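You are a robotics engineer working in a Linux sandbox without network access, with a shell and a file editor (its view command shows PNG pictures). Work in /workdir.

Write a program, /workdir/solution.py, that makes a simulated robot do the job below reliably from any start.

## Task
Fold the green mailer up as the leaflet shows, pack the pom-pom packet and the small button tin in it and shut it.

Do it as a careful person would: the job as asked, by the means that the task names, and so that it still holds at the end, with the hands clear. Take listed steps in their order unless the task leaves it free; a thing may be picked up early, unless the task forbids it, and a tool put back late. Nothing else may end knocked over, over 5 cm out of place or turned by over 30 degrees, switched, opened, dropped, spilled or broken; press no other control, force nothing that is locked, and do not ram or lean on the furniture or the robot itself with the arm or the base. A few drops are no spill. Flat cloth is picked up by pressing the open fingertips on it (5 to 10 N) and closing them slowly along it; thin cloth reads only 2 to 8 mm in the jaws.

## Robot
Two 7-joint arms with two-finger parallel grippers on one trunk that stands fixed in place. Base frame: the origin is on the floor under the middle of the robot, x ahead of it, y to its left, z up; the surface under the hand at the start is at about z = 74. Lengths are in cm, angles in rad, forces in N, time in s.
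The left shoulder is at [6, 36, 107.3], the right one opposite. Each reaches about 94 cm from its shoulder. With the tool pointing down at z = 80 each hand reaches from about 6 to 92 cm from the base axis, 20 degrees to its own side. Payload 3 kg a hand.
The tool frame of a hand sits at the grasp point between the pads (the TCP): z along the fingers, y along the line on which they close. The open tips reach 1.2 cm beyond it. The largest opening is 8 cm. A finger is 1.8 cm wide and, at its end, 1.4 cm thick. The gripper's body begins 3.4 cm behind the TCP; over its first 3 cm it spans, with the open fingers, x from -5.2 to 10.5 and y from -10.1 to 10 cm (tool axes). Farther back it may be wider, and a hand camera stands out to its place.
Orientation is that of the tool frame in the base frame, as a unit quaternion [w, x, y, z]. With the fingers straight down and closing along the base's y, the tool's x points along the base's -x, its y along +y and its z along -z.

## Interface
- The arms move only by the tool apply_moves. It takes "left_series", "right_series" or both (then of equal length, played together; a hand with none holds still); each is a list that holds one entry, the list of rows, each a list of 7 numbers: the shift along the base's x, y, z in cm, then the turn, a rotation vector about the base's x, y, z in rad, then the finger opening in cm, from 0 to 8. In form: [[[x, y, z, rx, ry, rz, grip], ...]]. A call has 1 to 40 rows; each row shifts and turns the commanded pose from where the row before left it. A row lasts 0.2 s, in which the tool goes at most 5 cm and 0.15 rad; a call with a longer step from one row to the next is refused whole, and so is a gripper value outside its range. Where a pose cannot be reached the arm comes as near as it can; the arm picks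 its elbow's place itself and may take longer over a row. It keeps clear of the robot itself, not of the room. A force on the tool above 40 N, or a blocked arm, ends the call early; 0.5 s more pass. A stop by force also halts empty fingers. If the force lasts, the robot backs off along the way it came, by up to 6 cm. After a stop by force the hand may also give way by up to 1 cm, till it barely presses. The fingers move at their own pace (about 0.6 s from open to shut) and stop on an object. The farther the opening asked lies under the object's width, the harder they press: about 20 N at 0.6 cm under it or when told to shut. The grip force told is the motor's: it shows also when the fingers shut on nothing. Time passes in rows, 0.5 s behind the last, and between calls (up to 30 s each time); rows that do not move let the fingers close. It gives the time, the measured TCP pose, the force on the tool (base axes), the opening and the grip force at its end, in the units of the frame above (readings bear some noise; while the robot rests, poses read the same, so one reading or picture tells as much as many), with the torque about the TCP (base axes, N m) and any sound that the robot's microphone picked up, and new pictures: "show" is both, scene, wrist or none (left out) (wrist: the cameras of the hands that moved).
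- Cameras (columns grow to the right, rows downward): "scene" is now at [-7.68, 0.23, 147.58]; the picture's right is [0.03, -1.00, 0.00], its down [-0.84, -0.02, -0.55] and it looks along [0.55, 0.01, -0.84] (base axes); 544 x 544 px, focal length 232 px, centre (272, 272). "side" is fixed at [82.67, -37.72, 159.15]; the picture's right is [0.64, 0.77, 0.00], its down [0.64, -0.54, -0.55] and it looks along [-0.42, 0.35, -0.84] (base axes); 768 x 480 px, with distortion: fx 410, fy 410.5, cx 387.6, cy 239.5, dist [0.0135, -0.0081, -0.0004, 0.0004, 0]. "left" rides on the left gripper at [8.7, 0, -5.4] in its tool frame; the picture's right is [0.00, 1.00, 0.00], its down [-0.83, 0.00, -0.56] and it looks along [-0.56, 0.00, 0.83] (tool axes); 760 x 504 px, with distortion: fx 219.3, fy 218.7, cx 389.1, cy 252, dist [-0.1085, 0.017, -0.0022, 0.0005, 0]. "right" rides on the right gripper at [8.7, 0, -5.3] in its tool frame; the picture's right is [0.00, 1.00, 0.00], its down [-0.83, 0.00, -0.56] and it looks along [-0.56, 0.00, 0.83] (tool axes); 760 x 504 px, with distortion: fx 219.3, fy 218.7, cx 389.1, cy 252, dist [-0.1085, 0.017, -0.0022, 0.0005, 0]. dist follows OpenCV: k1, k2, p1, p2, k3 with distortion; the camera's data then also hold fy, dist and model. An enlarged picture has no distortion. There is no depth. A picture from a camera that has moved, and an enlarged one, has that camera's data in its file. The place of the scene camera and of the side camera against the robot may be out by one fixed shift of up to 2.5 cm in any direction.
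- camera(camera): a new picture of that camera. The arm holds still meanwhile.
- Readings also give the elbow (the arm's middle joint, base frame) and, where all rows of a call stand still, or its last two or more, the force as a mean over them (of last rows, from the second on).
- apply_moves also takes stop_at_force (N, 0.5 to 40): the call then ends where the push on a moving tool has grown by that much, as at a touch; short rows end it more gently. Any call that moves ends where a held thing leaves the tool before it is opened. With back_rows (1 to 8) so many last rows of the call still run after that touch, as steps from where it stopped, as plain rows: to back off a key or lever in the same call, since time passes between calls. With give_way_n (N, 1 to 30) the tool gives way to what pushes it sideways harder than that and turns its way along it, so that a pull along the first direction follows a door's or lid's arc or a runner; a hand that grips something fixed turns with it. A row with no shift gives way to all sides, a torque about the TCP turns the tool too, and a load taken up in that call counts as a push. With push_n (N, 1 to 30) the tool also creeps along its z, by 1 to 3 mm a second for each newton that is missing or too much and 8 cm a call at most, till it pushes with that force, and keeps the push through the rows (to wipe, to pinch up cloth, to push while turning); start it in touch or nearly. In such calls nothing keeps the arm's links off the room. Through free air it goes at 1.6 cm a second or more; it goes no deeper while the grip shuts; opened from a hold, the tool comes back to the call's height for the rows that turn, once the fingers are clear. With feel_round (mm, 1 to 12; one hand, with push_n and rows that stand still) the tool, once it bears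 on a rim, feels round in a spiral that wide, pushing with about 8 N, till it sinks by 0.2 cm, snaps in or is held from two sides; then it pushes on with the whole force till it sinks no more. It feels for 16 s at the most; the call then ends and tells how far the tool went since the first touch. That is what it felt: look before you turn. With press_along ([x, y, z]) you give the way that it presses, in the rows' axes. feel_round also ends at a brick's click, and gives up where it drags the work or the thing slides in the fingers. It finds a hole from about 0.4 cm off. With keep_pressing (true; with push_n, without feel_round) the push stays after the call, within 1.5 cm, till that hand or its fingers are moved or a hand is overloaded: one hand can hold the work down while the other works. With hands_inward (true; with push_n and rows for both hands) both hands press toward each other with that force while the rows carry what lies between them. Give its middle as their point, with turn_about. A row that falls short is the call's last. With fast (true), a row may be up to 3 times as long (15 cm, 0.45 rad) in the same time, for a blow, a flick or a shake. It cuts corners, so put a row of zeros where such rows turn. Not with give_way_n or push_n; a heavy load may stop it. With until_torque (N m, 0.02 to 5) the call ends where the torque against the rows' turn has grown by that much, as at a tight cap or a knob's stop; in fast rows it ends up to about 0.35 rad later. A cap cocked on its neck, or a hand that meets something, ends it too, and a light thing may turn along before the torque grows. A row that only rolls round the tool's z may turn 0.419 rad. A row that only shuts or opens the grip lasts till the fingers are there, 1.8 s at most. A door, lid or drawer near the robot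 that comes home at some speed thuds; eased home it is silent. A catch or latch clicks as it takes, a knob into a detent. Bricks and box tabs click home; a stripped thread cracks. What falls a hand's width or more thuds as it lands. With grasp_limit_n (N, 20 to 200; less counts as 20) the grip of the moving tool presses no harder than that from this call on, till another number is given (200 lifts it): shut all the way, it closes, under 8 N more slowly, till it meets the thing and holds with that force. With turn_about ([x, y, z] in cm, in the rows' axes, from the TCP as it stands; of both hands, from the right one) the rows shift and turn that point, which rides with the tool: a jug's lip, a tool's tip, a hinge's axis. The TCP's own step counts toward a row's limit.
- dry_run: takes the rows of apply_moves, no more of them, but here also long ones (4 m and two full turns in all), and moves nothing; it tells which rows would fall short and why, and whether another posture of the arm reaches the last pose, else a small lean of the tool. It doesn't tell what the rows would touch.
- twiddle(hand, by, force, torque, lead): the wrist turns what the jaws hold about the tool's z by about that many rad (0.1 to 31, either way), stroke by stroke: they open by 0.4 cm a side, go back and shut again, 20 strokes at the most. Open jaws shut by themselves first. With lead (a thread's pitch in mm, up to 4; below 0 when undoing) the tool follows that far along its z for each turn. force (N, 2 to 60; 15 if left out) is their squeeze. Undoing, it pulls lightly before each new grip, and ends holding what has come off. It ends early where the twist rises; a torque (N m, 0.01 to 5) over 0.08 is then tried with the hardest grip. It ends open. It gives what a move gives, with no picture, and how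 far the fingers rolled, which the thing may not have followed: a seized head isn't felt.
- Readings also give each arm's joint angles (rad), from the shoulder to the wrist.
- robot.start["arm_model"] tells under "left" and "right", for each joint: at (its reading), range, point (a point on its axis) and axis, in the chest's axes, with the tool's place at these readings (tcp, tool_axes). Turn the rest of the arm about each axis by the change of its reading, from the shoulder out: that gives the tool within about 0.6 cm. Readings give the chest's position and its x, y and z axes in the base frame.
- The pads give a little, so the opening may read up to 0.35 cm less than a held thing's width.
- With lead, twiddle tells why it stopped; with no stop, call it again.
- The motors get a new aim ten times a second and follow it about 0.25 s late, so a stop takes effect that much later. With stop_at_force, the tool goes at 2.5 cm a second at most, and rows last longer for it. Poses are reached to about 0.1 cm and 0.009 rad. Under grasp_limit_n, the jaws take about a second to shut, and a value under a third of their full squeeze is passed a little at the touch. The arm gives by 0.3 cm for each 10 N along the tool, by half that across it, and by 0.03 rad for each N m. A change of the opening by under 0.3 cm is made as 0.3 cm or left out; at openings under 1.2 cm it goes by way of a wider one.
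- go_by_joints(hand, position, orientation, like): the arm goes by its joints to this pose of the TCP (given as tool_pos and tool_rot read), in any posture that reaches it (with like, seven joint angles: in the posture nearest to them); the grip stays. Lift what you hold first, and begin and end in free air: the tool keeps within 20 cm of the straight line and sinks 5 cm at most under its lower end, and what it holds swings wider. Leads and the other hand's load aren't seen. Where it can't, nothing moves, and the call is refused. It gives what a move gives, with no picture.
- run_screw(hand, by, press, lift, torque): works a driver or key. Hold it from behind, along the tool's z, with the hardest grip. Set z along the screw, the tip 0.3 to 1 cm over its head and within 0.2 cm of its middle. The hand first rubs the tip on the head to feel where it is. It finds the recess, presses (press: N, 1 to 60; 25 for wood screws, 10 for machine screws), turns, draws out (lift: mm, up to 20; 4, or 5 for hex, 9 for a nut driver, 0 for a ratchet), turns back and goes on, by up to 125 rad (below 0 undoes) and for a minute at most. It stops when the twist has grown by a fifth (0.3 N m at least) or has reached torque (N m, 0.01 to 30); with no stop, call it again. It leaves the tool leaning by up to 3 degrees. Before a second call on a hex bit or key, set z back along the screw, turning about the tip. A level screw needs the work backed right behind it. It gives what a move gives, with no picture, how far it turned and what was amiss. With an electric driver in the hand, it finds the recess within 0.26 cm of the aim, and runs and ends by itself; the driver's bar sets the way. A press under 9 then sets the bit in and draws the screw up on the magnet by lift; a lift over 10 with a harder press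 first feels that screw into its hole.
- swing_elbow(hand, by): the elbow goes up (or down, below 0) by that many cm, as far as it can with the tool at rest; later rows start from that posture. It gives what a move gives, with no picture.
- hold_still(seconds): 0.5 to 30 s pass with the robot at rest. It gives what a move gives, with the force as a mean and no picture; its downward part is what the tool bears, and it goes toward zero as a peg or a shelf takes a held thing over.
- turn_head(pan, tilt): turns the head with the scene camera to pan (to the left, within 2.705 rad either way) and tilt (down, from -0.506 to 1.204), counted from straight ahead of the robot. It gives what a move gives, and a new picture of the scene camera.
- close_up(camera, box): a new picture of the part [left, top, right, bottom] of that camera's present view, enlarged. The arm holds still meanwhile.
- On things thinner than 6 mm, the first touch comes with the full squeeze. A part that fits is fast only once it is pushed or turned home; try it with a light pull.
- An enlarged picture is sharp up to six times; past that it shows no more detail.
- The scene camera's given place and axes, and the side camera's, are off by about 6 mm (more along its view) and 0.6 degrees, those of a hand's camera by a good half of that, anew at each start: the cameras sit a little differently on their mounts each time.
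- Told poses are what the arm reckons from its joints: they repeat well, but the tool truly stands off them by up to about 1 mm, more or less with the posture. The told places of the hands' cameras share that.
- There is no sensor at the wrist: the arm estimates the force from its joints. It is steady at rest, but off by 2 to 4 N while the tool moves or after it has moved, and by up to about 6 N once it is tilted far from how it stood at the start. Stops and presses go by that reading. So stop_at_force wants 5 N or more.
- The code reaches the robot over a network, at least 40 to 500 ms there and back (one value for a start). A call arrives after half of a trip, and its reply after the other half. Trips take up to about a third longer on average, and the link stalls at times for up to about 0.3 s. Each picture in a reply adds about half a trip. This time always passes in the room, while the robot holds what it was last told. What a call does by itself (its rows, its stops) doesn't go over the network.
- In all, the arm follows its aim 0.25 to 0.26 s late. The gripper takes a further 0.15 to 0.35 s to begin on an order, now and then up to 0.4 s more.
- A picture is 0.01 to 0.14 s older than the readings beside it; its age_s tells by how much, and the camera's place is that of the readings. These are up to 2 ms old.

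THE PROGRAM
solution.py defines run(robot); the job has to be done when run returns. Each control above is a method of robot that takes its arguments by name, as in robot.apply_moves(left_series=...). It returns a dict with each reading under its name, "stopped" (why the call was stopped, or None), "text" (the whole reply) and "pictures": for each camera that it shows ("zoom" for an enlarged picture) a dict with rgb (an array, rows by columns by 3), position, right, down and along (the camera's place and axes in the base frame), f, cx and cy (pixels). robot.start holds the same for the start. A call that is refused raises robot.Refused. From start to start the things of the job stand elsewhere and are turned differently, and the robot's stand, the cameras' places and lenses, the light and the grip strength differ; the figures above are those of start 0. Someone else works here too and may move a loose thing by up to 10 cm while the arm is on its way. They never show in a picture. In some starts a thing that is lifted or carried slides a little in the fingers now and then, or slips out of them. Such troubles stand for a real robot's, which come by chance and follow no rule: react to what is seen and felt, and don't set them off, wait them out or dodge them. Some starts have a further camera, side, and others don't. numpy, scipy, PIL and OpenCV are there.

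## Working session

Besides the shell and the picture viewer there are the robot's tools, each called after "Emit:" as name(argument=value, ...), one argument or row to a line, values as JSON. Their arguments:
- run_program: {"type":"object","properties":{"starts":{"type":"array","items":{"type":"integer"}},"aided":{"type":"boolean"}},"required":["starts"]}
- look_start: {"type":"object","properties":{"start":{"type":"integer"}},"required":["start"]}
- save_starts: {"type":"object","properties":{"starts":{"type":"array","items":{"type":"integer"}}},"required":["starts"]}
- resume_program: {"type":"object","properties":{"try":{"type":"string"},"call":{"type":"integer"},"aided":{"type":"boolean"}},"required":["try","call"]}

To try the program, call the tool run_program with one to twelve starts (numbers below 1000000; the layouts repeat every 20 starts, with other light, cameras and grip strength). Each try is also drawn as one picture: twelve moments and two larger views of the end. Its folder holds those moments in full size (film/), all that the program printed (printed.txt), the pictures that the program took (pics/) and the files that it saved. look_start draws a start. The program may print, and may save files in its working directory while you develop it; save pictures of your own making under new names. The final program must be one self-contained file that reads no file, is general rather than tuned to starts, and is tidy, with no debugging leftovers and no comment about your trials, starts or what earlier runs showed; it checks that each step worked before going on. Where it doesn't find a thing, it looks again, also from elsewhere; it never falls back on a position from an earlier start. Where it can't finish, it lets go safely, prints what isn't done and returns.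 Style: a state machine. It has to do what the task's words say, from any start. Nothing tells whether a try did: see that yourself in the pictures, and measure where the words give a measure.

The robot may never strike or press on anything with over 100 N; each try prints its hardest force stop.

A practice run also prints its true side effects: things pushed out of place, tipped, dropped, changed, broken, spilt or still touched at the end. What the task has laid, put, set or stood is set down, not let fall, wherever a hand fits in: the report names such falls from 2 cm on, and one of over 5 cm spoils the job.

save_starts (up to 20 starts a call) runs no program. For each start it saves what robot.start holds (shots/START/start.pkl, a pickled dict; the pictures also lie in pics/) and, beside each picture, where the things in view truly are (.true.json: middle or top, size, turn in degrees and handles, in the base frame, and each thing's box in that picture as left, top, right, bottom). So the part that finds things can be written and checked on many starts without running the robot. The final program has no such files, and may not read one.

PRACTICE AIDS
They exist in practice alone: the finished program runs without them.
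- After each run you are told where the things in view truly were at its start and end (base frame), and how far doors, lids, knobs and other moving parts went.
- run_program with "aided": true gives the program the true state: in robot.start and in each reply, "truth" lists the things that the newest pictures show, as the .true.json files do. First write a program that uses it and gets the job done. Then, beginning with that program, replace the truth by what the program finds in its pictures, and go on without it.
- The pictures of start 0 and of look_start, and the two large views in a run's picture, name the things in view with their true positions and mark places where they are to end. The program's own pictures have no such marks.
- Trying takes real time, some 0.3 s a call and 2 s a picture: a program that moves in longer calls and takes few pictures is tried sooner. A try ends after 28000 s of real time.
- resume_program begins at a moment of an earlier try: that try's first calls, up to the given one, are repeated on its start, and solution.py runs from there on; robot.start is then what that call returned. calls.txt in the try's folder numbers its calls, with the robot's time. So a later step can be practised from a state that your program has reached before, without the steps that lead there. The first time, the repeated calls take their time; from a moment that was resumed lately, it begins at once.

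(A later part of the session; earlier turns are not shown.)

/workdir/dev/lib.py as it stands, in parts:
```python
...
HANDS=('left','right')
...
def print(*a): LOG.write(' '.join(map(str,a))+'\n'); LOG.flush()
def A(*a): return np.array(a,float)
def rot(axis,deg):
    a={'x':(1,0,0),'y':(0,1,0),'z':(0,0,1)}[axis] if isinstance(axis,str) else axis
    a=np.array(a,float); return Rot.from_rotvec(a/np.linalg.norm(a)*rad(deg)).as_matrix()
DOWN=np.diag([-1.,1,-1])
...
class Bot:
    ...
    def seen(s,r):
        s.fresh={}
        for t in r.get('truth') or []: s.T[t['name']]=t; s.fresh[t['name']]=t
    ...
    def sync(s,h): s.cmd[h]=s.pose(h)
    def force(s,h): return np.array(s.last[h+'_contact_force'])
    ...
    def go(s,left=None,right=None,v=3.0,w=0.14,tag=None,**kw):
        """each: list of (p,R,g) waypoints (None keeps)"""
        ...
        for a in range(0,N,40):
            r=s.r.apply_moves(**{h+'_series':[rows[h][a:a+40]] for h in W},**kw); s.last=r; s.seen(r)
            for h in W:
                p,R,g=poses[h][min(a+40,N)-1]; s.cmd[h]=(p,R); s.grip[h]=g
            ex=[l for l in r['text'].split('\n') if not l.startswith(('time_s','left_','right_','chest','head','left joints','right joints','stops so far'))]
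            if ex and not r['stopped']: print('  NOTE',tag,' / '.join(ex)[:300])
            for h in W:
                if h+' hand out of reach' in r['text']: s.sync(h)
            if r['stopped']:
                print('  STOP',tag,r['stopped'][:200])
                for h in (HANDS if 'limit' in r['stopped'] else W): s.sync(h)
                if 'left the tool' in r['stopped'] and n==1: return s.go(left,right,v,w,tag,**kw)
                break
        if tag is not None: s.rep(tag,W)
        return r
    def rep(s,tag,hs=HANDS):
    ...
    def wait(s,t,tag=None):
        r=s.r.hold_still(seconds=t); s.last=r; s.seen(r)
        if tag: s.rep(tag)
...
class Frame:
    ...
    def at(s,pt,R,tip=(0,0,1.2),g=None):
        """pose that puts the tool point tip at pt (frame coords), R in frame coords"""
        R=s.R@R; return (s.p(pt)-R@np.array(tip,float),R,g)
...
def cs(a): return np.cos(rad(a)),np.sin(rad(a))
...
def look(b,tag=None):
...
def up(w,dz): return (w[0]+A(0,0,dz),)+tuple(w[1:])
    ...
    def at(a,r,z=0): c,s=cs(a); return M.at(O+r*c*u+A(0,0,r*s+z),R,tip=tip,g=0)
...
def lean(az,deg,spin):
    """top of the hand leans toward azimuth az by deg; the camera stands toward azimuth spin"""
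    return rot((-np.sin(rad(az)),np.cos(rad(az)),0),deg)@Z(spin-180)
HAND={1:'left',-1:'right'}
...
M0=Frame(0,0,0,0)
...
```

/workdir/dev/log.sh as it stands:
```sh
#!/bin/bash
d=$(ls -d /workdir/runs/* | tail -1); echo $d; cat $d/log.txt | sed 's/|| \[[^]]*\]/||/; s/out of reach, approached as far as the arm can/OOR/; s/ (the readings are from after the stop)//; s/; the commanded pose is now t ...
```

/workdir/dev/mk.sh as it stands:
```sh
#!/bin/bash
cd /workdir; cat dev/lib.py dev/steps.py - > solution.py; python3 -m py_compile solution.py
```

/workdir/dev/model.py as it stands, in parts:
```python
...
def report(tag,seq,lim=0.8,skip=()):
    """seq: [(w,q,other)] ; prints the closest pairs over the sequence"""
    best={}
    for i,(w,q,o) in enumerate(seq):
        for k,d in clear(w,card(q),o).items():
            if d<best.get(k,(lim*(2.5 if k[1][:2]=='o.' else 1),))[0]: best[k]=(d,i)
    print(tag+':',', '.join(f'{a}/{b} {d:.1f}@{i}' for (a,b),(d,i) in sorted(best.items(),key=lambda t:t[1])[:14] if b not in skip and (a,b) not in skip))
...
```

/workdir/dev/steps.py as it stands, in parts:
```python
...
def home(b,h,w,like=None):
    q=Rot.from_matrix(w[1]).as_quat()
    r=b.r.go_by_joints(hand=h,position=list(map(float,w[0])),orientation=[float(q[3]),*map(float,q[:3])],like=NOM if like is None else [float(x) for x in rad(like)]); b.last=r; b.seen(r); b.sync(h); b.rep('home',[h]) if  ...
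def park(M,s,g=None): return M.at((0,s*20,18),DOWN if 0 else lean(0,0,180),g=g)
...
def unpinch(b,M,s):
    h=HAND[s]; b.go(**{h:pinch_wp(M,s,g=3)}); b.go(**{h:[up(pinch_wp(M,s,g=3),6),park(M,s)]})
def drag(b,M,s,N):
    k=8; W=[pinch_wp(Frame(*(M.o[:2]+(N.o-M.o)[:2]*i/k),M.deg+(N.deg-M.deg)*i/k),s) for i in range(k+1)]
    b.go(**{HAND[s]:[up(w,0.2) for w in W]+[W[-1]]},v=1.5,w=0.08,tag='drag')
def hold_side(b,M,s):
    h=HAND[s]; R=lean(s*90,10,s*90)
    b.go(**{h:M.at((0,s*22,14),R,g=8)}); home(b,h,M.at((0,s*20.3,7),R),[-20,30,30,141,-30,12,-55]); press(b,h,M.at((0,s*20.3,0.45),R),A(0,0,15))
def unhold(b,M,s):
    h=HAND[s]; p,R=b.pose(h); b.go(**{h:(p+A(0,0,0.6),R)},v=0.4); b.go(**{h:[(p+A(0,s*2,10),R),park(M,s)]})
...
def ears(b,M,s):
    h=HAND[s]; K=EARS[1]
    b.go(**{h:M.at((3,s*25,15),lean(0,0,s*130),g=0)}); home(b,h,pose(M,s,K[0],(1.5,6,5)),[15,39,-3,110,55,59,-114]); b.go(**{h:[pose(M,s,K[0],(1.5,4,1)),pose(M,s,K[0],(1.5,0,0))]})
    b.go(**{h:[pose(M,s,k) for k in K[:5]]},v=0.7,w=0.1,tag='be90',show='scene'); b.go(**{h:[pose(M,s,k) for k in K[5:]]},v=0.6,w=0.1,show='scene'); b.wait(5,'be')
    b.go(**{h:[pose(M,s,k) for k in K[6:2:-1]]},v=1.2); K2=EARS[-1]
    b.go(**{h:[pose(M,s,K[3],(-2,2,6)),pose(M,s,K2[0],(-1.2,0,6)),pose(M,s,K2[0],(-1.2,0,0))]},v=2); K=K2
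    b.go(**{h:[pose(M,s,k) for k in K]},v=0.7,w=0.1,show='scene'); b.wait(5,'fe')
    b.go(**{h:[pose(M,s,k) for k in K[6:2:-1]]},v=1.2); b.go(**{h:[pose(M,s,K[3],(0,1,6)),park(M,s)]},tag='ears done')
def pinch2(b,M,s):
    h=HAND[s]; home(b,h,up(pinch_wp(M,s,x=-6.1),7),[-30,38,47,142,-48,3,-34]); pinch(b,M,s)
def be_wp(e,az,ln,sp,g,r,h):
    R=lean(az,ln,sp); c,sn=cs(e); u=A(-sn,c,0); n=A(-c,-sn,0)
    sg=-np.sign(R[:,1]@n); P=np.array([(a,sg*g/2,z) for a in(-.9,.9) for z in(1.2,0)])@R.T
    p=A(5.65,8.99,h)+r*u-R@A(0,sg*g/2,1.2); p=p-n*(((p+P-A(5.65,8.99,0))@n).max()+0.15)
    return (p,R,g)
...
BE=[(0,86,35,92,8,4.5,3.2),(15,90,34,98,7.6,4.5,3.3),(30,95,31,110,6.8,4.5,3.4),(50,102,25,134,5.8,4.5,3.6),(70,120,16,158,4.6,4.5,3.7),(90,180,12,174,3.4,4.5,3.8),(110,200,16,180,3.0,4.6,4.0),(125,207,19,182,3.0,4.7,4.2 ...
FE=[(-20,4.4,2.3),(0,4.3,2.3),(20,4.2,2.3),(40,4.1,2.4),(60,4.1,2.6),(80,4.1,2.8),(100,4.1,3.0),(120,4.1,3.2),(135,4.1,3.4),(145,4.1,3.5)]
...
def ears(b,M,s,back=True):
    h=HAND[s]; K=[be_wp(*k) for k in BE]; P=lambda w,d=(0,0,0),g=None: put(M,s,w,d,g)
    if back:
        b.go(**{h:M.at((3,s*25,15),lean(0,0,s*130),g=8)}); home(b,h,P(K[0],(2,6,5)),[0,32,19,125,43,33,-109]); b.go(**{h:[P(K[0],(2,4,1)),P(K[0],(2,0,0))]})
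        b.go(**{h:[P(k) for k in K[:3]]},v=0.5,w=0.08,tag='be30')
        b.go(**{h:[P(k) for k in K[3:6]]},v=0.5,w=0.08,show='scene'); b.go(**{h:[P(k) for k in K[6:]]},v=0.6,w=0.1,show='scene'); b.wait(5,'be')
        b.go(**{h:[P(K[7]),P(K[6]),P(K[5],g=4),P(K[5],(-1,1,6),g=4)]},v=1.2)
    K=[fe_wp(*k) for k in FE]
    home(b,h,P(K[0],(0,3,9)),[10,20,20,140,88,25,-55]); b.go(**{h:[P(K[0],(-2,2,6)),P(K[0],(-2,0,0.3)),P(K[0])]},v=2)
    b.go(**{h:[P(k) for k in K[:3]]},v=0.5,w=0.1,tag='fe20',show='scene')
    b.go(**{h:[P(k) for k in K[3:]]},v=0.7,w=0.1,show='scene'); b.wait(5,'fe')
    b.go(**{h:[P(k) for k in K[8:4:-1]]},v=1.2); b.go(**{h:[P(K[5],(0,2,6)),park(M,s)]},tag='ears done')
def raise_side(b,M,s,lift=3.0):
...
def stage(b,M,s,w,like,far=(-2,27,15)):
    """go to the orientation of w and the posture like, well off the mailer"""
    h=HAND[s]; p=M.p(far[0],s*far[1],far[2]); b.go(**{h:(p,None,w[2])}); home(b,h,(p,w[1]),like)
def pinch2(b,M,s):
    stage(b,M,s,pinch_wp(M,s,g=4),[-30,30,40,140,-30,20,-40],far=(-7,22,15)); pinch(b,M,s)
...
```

```bash
cd /workdir; dev/log.sh | tail -16
```

```text
[down] t=413 |r F=0,2,2 || -90 0 back=77 front=90 Lbe=74 Rbe=90 Lfe=81 Rfe=89 Ro=89 Rt=54 Ri=91
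[g3.3] t=414 |r F=-1,5,1 || -90 0 back=77 front=90 Lbe=74 Rbe=89 Lfe=81 Rfe=89 Ro=89 Rt=50 Ri=100
  STOP g2.3 stopped in row 3 (right hand): the held thing left the tool
[g2.3] t=416 |r F=-0,2,1 g=2.5 || -90 0 back=77 front=90 Lbe=74 Rbe=89 Lfe=81 Rfe=90 Ro=89 Rt=48 Ri=111
[g1.3] t=418 |r ERR=[-0.    0.26  0.03] 0d F=-2,6,1 g=1.68 || -90 0 back=78 front=90 Lbe=74 Rbe=89 Lfe=81 Rfe=90 Ro=90 Rt=52 Ri=116
[z2.3] t=419 |r ERR=[-0.01  0.3   0.24] 0d F=-2,7,4 g=1.56 || -90 0 back=79 front=90 Lbe=74 Rbe=90 Lfe=81 Rfe=90 Ro=90 Rt=53 Ri=116
[z2.0] t=421 |r ERR=[0.02 0.27 0.5 ] 0d F=-4,3,11 g=1.48 || -90 0 back=80 front=90 Lbe=74 Rbe=90 Lfe=81 Rfe=90 Ro=90 Rt=55 Ri=116
  STOP z1.8 stopped in row 2 (right hand): the held thing left the tool
[z1.8] t=422 |r F=-1,2,1 || -90 0 back=80 front=90 Lbe=74 Rbe=90 Lfe=81 Rfe=90 Ro=90 Rt=52 Ri=121
  STOP z1.6 stopped in row 6 (right hand): the held thing left the tool
[z1.6] t=424 |r F=-1,2,1 || -90 0 back=81 front=90 Lbe=74 Rbe=90 Lfe=81 Rfe=90 Ro=90 Rt=54 Ri=121
[z1.4] t=427 |r ERR=[0.11 0.22 0.86] 1d F=-5,2,21 || -90 0 back=81 front=90 Lbe=74 Rbe=90 Lfe=81 Rfe=90 Ro=90 Rt=58 Ri=116
[z1.2] t=428 |r ERR=[0.12 0.23 1.04] 1d F=-6,1,23 || -90 0 back=81 front=90 Lbe=74 Rbe=90 Lfe=81 Rfe=90 Ro=90 Rt=61 Ri=114
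[shut] t=433 |l ERR=[ 0.06 -0.08  0.23] 0d F=1,1,-1 g=0.27 |r ERR=[0.18 0.05 1.05] 1d F=-5,-3,23 g=0.9 || -90 0 back=82 front=90 Lbe=74 Rbe=90 Lfe=81 Rfe=90 Ro=90 Rt=64 Ri=116
[open] t=435 |r ERR=[0.24 0.1  1.11] 1d F=-0,2,2 || -90 0 back=82 front=90 Lbe=74 Rbe=89 Lfe=81 Rfe=90 Ro=89 Rt=58 Ri=108
<side done> [51.67 -0.1 ] -0.1 || -90 1 Lw=-1 lid=10 back=81 front=90 Lbe=74 Lfe=81 Rt=35 Ri=71
```

```bash
cd /workdir
cat >> dev/steps.py <<'E'
def roll_side(b,M,s,cycles=2):
    h=HAND[s]; R=lean(0,0,180); g=4.5; X=-1.5
    def P(y,z,g=g): return M.at((X,s*(y+g/2+1.45),z),R,g=g)
    def J(yi,yo,z): return M.at((X,s*(yi+yo)/2,z),R,g=yo-yi)
    def arc(a): c,sn=cs(a); return P(9.32+13.2*c+0.15*sn,13.2*sn-1.3)
    def roll(f,r):
        c,sn=cs(f); c2,s2=cs(f/2); return P(9.32-0.68*s2-r*sn+0.15*c,6.46+0.68*c2+r*c+0.15*sn)
    b.go(**{h:[up(arc(38),8),arc(38)]},v=2)
    b.go(**{h:[arc(a) for a in range(45,91,5)]},v=0.8)
    b.go(**{h:[roll(f,np.interp(f,(0,90),(5.1,4.9))) for f in range(10,91,10)]},v=0.6); b.wait(2,'roll90')
    for i in range(cycles):
        b.go(**{h:J(5.3,12,7.0)},v=0.6)
        b.go(**{h:J(7.0,12.6,6.3)},v=0.3,tag='out'); b.go(**{h:J(7.2,12.6,4.6)},v=0.3,tag='press',show='scene')
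        b.go(**{h:J(6.7,11.3,3.8)},v=0.2,tag='in1'); b.go(**{h:J(6.2,10.4,3.1)},v=0.2,tag='in2'); b.go(**{h:J(5.9,9.55,2.6)},v=0.2,tag='in3')
        if i<cycles-1: b.go(**{h:[J(5.3,10,4),J(5.3,10,6.5)]},v=0.5,tag='up')
    for gg in(2.3,1.3): b.go(**{h:J(9.55-gg,9.55,2.6)},v=0.15,tag=f'g{gg}')
    for z in (2.2,1.9,1.6):
        b.go(**{h:M.at((X,s*9,z),R)},v=0.1,tag=f'z{z}')
        if b.force(h)[2]>20: break
    b.go(**{h:M.at((X,s*9,z),R,g=0.3)},show='both')
    b.wait(3,'shut'); b.go(**{h:M.at((X,s*9,z),R,g=3)},tag='open'); b.sync(h); b.go(**{h:[M.at((X,s*9,10),R),park(M,s)]}); look(b,'side done')
E
python3 - <<'E'
s=open('/workdir/dev/lib.py').read()
s=s.replace("""            if r['stopped']:
                print('  STOP',tag,r['stopped'][:200])
                for h in (HANDS if 'limit' in r['stopped'] else W): s.sync(h)
""","""            if r['stopped']:
                print('  STOP',tag,r['stopped'][:200])
                for h in (HANDS if 'limit' in r['stopped'] else W): s.sync(h)
                if 'left the tool' in r['stopped'] and n==1: return s.go(left,right,v,w,tag,**kw)
""")
open('/workdir/dev/lib.py','w').write(s)
E
dev/mk.sh <<'E'
def run(robot):
    b=Bot(robot); b.grip['right']=8; b.grip['left']=4; M=look(b,'start')
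    b.cmd['right']=(b.cmd['right'][0]-A(0,0,0.44),b.cmd['right'][1])
    ears(b,M,1,back=False); unhold(b,M,-1); M=look(b,'ears')
    pinch2(b,M,1); raise_side(b,M,-1); roll_side(b,M,-1)
E
```

```text
(no output)
```

Emit:
resume_program(
  try="030_start15",
  call=147,
  aided=true,
)

```text
start 15: the program ran to its end; ended at 444 s after 54 calls; force stops 11, the hardest at 49 N; side effects: kit mailer front is still touched; picture: runs/035_start15/film.png
truly, at the start (base frame, cm): green mailer middle [48.0, -5.0, 74.1], turned -71.0 degrees; pom-pom packet middle [48.7, 37.9, 74.9], turned 66.0 degrees; green mailer inside top [48.4, -4.8, 74.3], turned -71.0 degrees; small button tin middle [53.1, -38.1, 74.9], turned -72.0 degrees; green mailer left lid wing middle [61.1, 10.7, 74.1], turned to 0.0 degrees (shut 90.0, open 0.0); end board middle [55.5, 50.3, 79.1], turned -90.0 degrees; green mailer right inner wall middle [54.4, -23.3, 74.1], turned to 0.0 degrees (shut 90.0, open 0.0); green mailer left back ear middle [52.5, 8.7, 74.1], turned to 0.0 degrees (shut 90.0, open 0.0); green mailer right wall top middle [53.3, -20.1, 74.1], turned to 0.0 degrees (shut 90.0, open 0.0); green mailer right outer wall middle [52.1, -16.8, 74.1], turned to -0.0 degrees (shut 90.0, open 0.0); green mailer right front ear middle [43.6, -18.7, 74.1], turned to -0.0 degrees (shut 90.0, open 0.0); green mailer left inner wall middle [41.7, 13.4, 74.1], turned to 0.0 degrees (shut 90.0, open 0.0); green mailer left wall top middle [42.8, 10.1, 74.1], turned to 0.0 degrees (shut 90.0, open 0.0); green mailer right back ear middle [60.0, -13.0, 74.1], turned to 0.0 degrees (shut 90.0, open 0.0); green mailer left outer wall middle [43.9, 6.8,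 74.1], turned to -0.0 degrees (shut 90.0, open 0.0); green mailer tuck flap middle [72.3, 3.5, 74.1], turned to -0.0 degrees (shut 90.0, open 0.0)
truly, at the end (base frame, cm): green mailer middle [52.1, 0.2, 74.2], turned -89.0 degrees; pom-pom packet middle [48.7, 37.9, 74.9], turned 66.0 degrees; green mailer inside top [52.5, 0.2, 74.4], turned -89.0 degrees; small button tin middle [53.1, -38.1, 74.9], turned -72.0 degrees; green mailer left front ear middle [48.7, 9.5, 77.4], turned to 81.1 degrees (shut 90.0, open 0.0); green mailer front wall middle [46.4, 0.1, 77.4], turned to 88.7 degrees (shut 90.0, open 0.0); green mailer left outer wall middle [51.9, 12.7, 74.4], turned to 0.2 degrees (shut 90.0, open 0.0); green mailer left back ear middle [55.9, 10.0, 77.8], turned to 73.9 degrees (shut 90.0, open 0.0); green mailer left wall top middle [51.8, 16.2, 74.4], turned to -0.1 degrees (shut 90.0, open 0.0); green mailer back wall middle [58.5, 0.3, 77.3], turned to 76.6 degrees (shut 90.0, open 0.0); green mailer left inner wall middle [51.7, 19.6, 74.4], turned to 0.1 degrees (shut 90.0, open 0.0); green mailer right lid wing middle [59.9, -10.3, 85.8], turned to -0.6 degrees (shut 90.0, open 0.0); green mailer right inner wall middle [52.3, -10.8, 81.4], turned to 60.0 degrees (shut 90.0, open 0.0); green mailer left lid wing middle [59.5, 10.8, 86.0], turned to -0.6 degrees (shut 90.0, open 0.0); green mailer right wall top middle [52.3, -13.3, 79.2], turned to 35.9 degrees (shut 90.0, open 0.0); green mailer lid middle [59.7, 0.3, 85.8], turned to 8.5 degrees (shut 90.0, open 0.0)
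truly, parts that move: green mailer left lid wing turns from 90 (shut) to 0 (open) degrees: 0 at the start, -0.6 to 0 on the way, -0.6 at the end; green mailer right inner wall turns from 90 (shut) to 0 (open) degrees: 0 at the start, 0 to 104.8 on the way, 60 at the end; green mailer left back ear turns from 90 (shut) to 0 (open) degrees: 0 at the start, 0 to 74.1 on the way, 73.9 at the end; green mailer right wall top turns from 90 (shut) to 0 (open) degrees: 0 at the start, -0.1 to 65.5 on the way, 35.9 at the end; green mailer right outer wall turns from 90 (shut) to 0 (open) degrees: -0 at the start, -0 to 89 on the way, 71.4 at the end; green mailer right front ear turns from 90 (shut) to 0 (open) degrees: -0 at the start, -0 to 89.5 on the way, 87.7 at the end; green mailer left inner wall turns from 90 (shut) to 0 (open) degrees: 0 at the start, 0 to 0.1 on the way, 0.1 at the end; green mailer left wall top turns from 90 (shut) to 0 (open) degrees: 0 at the start, -0.1 to 0 on the way, -0.1 at the end
```

```bash
cd /workdir; dev/log.sh | sed -n '/raised/,$p' | sed 's/ Lbe=74//; s/ Lfe=81//'
```

```text
<raised> [51.66  0.1 ] -0.2 || -90 0 back=72 front=90 Rfe=86 Ro=44 Rt=1 Ri=1
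[roll90] t=393 |l F=-0,0,5 g=0.27 |r ERR=[-0.3   0.08 -0.02] 0d F=0,1,2 || -90 0 back=72 front=90 Rbe=95 Rfe=89 Ro=88 Rt=65 Ri=25
[out] t=396 |r ERR=[-0.21  0.3   0.33] 1d F=-2,5,5 || -90 0 back=73 front=90 Rbe=87 Rfe=89 Ro=83 Rt=61 Ri=42
[press] t=398 |r ERR=[-0.18  0.23  0.28] 1d F=0,5,6 || -90 0 back=73 front=90 Rbe=89 Rfe=89 Ro=89 Rt=39 Ri=101
[in1] t=400 |r ERR=[-0.18  0.19  0.23] 1d F=-2,4,7 || -90 0 back=73 front=90 Rbe=89 Rfe=89 Ro=89 Rt=40 Ri=102
[in2] t=402 |r ERR=[-0.25  0.18  0.27] 1d F=-0,3,6 || -90 0 back=74 front=90 Rbe=89 Rfe=89 Ro=89 Rt=40 Ri=103
[in3] t=403 |r ERR=[-0.18  0.06  0.34] 1d F=0,-1,7 || -90 0 back=74 front=90 Rbe=89 Rfe=90 Ro=89 Rt=39 Ri=105
[up] t=406 |r ERR=[-0.26  0.02 -0.02] 0d F=-1,0,-1 || -90 0 back=74 front=90 Rbe=87 Rfe=89 Ro=83 Rt=39 Ri=66
[out] t=408 |r ERR=[-0.22  0.55  0.62] 1d F=0,12,10 g=5.77 || -90 0 back=74 front=90 Rbe=81 Rfe=88 Ro=67 Rt=31 Ri=80
  STOP press stopped in row 6 (right hand): the force on the tool passed its limit at 43 N
[press] t=410 |r F=2,3,5 || -90 0 back=74 front=90 Rbe=84 Rfe=88 Ro=67 Rt=33 Ri=77
  STOP in1 stopped in row 9 (right hand): the force on the tool passed its limit at 44 N
[in1] t=413 |r F=-0,0,6 || -90 0 back=74 front=90 Rbe=83 Rfe=88 Ro=69 Rt=36 Ri=74
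  STOP in2 stopped in row 10 (right hand): the force on the tool passed its limit at 45 N
[in2] t=415 |r F=1,1,3 || -90 0 back=74 front=90 Rbe=83 Rfe=88 Ro=70 Rt=39 Ri=71
  STOP in3 stopped in row 9 (right hand): the force on the tool passed its limit at 45 N
[in3] t=418 |r F=-2,-0,6 || -90 0 back=74 front=90 Rbe=83 Rfe=88 Ro=72 Rt=46 Ri=63
  STOP g2.3 stopped in row 12 (right hand): the force on the tool passed its limit at 42 N
[g2.3] t=421 |r F=-2,-1,6 || -90 0 back=75 front=90 Rbe=85 Rfe=88 Ro=75 Rt=49 Ri=59
  STOP g1.3 stopped in row 13 (right hand): the force on the tool passed its limit at 42 N
[g1.3] t=424 |r F=-2,-0,6 || -90 0 back=75 front=90 Rbe=86 Rfe=89 Ro=78 Rt=52 Ri=56
  STOP z2.2 stopped in row 17 (right hand): the force on the tool passed its limit at 40 N
[z2.2] t=428 |r F=1,0,7 || -90 0 back=75 front=89 Rbe=85 Rfe=88 Ro=77 Rt=51 Ri=57
  STOP z1.9 stopped in row 17 (right hand): the force on the tool passed its limit at 41 N
[z1.9] t=432 |r F=0,0,5 || -89 0 back=76 front=89 Rbe=85 Rfe=88 Ro=76 Rt=51 Ri=58
  STOP z1.6 stopped in row 18 (right hand): the force on the tool passed its limit at 42 N
[z1.6] t=436 |r F=1,-0,6 || -89 0 back=76 front=89 Rbe=85 Rfe=88 Ro=76 Rt=50 Ri=58
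  STOP None stopped in row 2 (right hand): the force on the tool passed its limit at 49 N
[shut] t=441 |l F=-1,0,-1 g=0.27 |r F=-2,-0,7 g=1.36 || -89 0 back=76 front=89 Rbe=88 Rfe=88 Ro=75 Rt=52 Ri=57
  STOP open stopped in row 2 (right hand): the force on the tool passed its limit at 46 N
[open] t=442 |r F=-2,1,8 || -89 1 back=76 front=89 Rbe=84 Rfe=88 Ro=71 Rt=47 Ri=62
<side done> [52.07  0.22] 1.0 || -89 0 lid=8 back=77 front=89 Rt=36 Ri=60
```

```bash
cd /workdir
python3 - <<'E'
s=open('/workdir/dev/lib.py').read()
s=s.replace("b.last=r; b.seen(r); b.sync(h); b.rep('home',[h]) if b.joints else 0","b.last=r; b.seen(r); b.cmd[h]=(w[0],w[1]); b.rep('home',[h]) if b.joints else 0")
open('/workdir/dev/lib.py','w').write(s)
s=open('/workdir/dev/steps.py').read()
s=s.replace("b.last=r; b.seen(r); b.sync(h); b.rep('home',[h]) if b.joints else 0","b.last=r; b.seen(r); b.cmd[h]=(w[0],w[1]); b.rep('home',[h]) if b.joints else 0")
a=s.rindex('def roll_side'); s=s[:a]
a=s.index('BE=['); e=s.index('\n',a)
s=s[:a]+"BE=[(0,88,28,92,8,4.5,1.4),(15,90,28,96,7.8,4.5,1.4),(30,94,28,106,6.8,4.5,1.7),(50,102,25,130,5.4,4.5,2.8),(70,120,17,156,4.4,4.5,3.6),(90,180,13,174,3.4,4.5,3.8),(110,200,17,180,3.0,4.6,4.0),(125,207,20,182,3.0,4.7,4.2),(138,210,22,184,3.0,4.7,4.3)]"+s[e:]
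s=s.replace("b.go(**{h:M.at((3,s*25,15),lean(0,0,s*130),g=8)}); home(b,h,P(K[0],(2,6,5)),[0,32,19,125,43,33,-109]); b.go(**{h:[P(K[0],(2,4,1)),P(K[0],(2,0,0))]})","stage(b,M,s,P(K[0]),[-10,22,23,131,50,34,-122]); b.go(**{h:[P(K[0],(2.5,5,2)),P(K[0],(2.5,0,0))]})")
s=s.replace("home(b,h,P(K[0],(0,3,9)),[10,20,20,140,88,25,-55]); b.go(**{h:[P(K[0],(-2,2,6))","stage(b,M,s,P(K[0]),[10,10,10,140,80,30,-50]); b.go(**{h:[P(K[0],(-2,2,6))")
s=s.replace("A(0,0,15))\ndef unhold","A(0,0,F))\ndef unhold").replace("def hold_side(b,M,s):","def hold_side(b,M,s,F=15):")
s+='''def sweep_wp(M,a,r,ln):
    c,s=cs(a); R=rot('y',ln)@DOWN; n=A(s,0,-c); P=np.array([(x,0,z) for x,z in((.9,1.0),(.7,1.2),(-.9,1.0),(-.7,1.2))]); tip=P[np.argmin(P@R.T@n)]
    return M.at(A(5.65+r*c,0,0.15+r*s)+0.15*n,R,tip=tip,g=0)
SW=[(100,21,18),(120,21,25),(128,17,33),(135,12,33),(142,8,30),(147,5.8,25),(152,5.7,21),(158,5.7,17)]
def overfold(b,M):
    b.go(right=[M.at((4,-18,28),DOWN,g=0),M.at((16,0,27),DOWN),sweep_wp(M,66,21,10)]); b.go(right=[sweep_wp(M,83,21,15)]+[sweep_wp(M,*k) for k in SW[:2]],v=1.2,tag='120')
    b.go(right=[sweep_wp(M,*k) for k in SW[2:5]],v=1,tag='142',show='scene'); b.go(right=[sweep_wp(M,*k) for k in SW[5:]],v=0.4,show='scene'); b.wait(6,'held')
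    b.go(right=[sweep_wp(M,*k) for k in SW[6::-1]]+[sweep_wp(M,80,21,15),up(sweep_wp(M,80,21,15),5)],v=1.5); b.go(right=[M.at((8,-22,28),DOWN),park(M,-1)]); look(b,'back done')
'''
open('/workdir/dev/steps.py','w').write(s)
E
cat > /tmp/t.py <<'E'
from kin import *
exec(open('/workdir/dev/steps.py').read())
W=[be_wp(*k) for k in BE]
for k,w in zip(BE,W):
    report(f'e{k[0]}',[(w,dict(front=83,back=bk,lid=l,Lbe=k[0]),None) for bk,l in(((85,0),(94,3)) if 0<k[0]<60 else ((84,0),(90,0)))],lim=1.0,skip=[('tip+','Lbe'),('fin+','Lbe')])
H=M0.at((0,20.3,0.45),lean(90,10,90),g=8)
for k in SW: report(f'sw{k[0]}',[(sweep_wp(M0,*k),dict(front=83,back=k[0]),H)],lim=1.5)
E
dev/py /tmp/t.py
dev/mk.sh <<'E'
def run(robot):
    b=Bot(robot); b.grip['left']=8; M=look(b,'start'); p,R=b.cmd['left']; b.cmd['left']=(p-A(0,0,0.5),R); b.go(left=(p-A(0,0,0.8),R),v=0.1,tag='hold')
    overfold(b,M); unhold(b,M,1); M=look(b); pinch2(b,M,-1); N=Frame(51.5,0,0); drag(b,M,-1,N); unpinch(b,N,-1); M=look(b,'dragged')
    hold_side(b,M,1); ears(b,M,-1); unhold(b,M,1); M=look(b,'r'); hold_side(b,M,-1); ears(b,M,1); unhold(b,M,-1); M=look(b,'ears')
E
```

```text
e0: fb+/Lbe 0.1@0, tip+/Lo 0.7@0, tip+/table 0.9@0, tip-/Lo 0.9@0
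e15: fb+/Lbe 0.1@0, fb-/Lfe 0.4@0, fin-/Lfe 0.5@0, tip+/Lo 0.6@0, tip+/table 0.9@0
e30: fb-/Lfe 0.3@0, fb+/Lbe 0.4@0, fin-/Lfe 0.4@0, tip+/Lo 0.9@0, body2/Lw 0.9@1, body/Lfe 0.9@0
e50: black/Lw 0.1@1, body2/Lw 0.2@1, l7/Lw 0.4@1, l7b/Lw 0.9@1
e70: black/Lw 0.3@1, black/lid 0.8@1
e90: grip/tuck 0.0@1, grip/lid 0.3@1, black/Lw 0.5@1, black/lid 0.5@1
e110: grip/tuck 0.0@1, grip/lid 0.2@1, black/lid 0.7@1, black/Lw 1.0@1
e125: grip/tuck -0.0@1, grip/lid 0.1@1, black/lid 0.5@1, cam/front 0.8@0
e138: grip/tuck -0.4@1, grip/lid -0.1@1, black/lid 0.1@1, cam/front 0.2@0
sw100: tip+/tuck -0.1@0, tip-/tuck -0.1@0, fin-/tuck 0.4@0, fin+/tuck 0.4@0
sw120: tip+/tuck -0.0@0, tip-/tuck -0.0@0, fin-/tuck 0.8@0, fin+/tuck 0.8@0
sw128: tip+/lid -0.0@0, tip-/lid -0.0@0, tip+/tuck -0.0@0, tip-/tuck -0.0@0, fin-/tuck 1.0@0, fin+/tuck 1.0@0, fin-/lid 1.0@0, fin+/lid 1.0@0
sw135: tip+/lid 0.0@0, tip-/lid 0.0@0, fin+/lid 1.1@0, fin-/lid 1.1@0
sw142: tip+/lid 0.0@0, tip-/lid 0.0@0, tip+/back 0.2@0, tip-/back 0.2@0, fin+/lid 1.1@0, fin-/lid 1.1@0, fin+/back 1.4@0, fin-/back 1.4@0
sw147: tip+/back -0.0@0, tip-/back -0.0@0, tip+/lid 0.2@0, tip-/lid 0.2@0, fin+/lid 1.1@0, fin+/back 1.1@0, fin-/back 1.1@0, fin-/lid 1.1@0
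sw152: tip+/back 0.0@0, tip-/back 0.0@0, tip+/lid 0.3@0, tip-/lid 0.3@0, fin+/back 1.1@0, fin-/back 1.1@0, fin+/lid 1.1@0, fin-/lid 1.1@0
sw158: tip+/back 0.0@0, tip-/back 0.0@0, tip+/lid 0.3@0, tip-/lid 0.3@0, fin+/back 1.1@0, fin-/back 1.1@0, fin+/lid 1.1@0, fin-/lid 1.1@0
```

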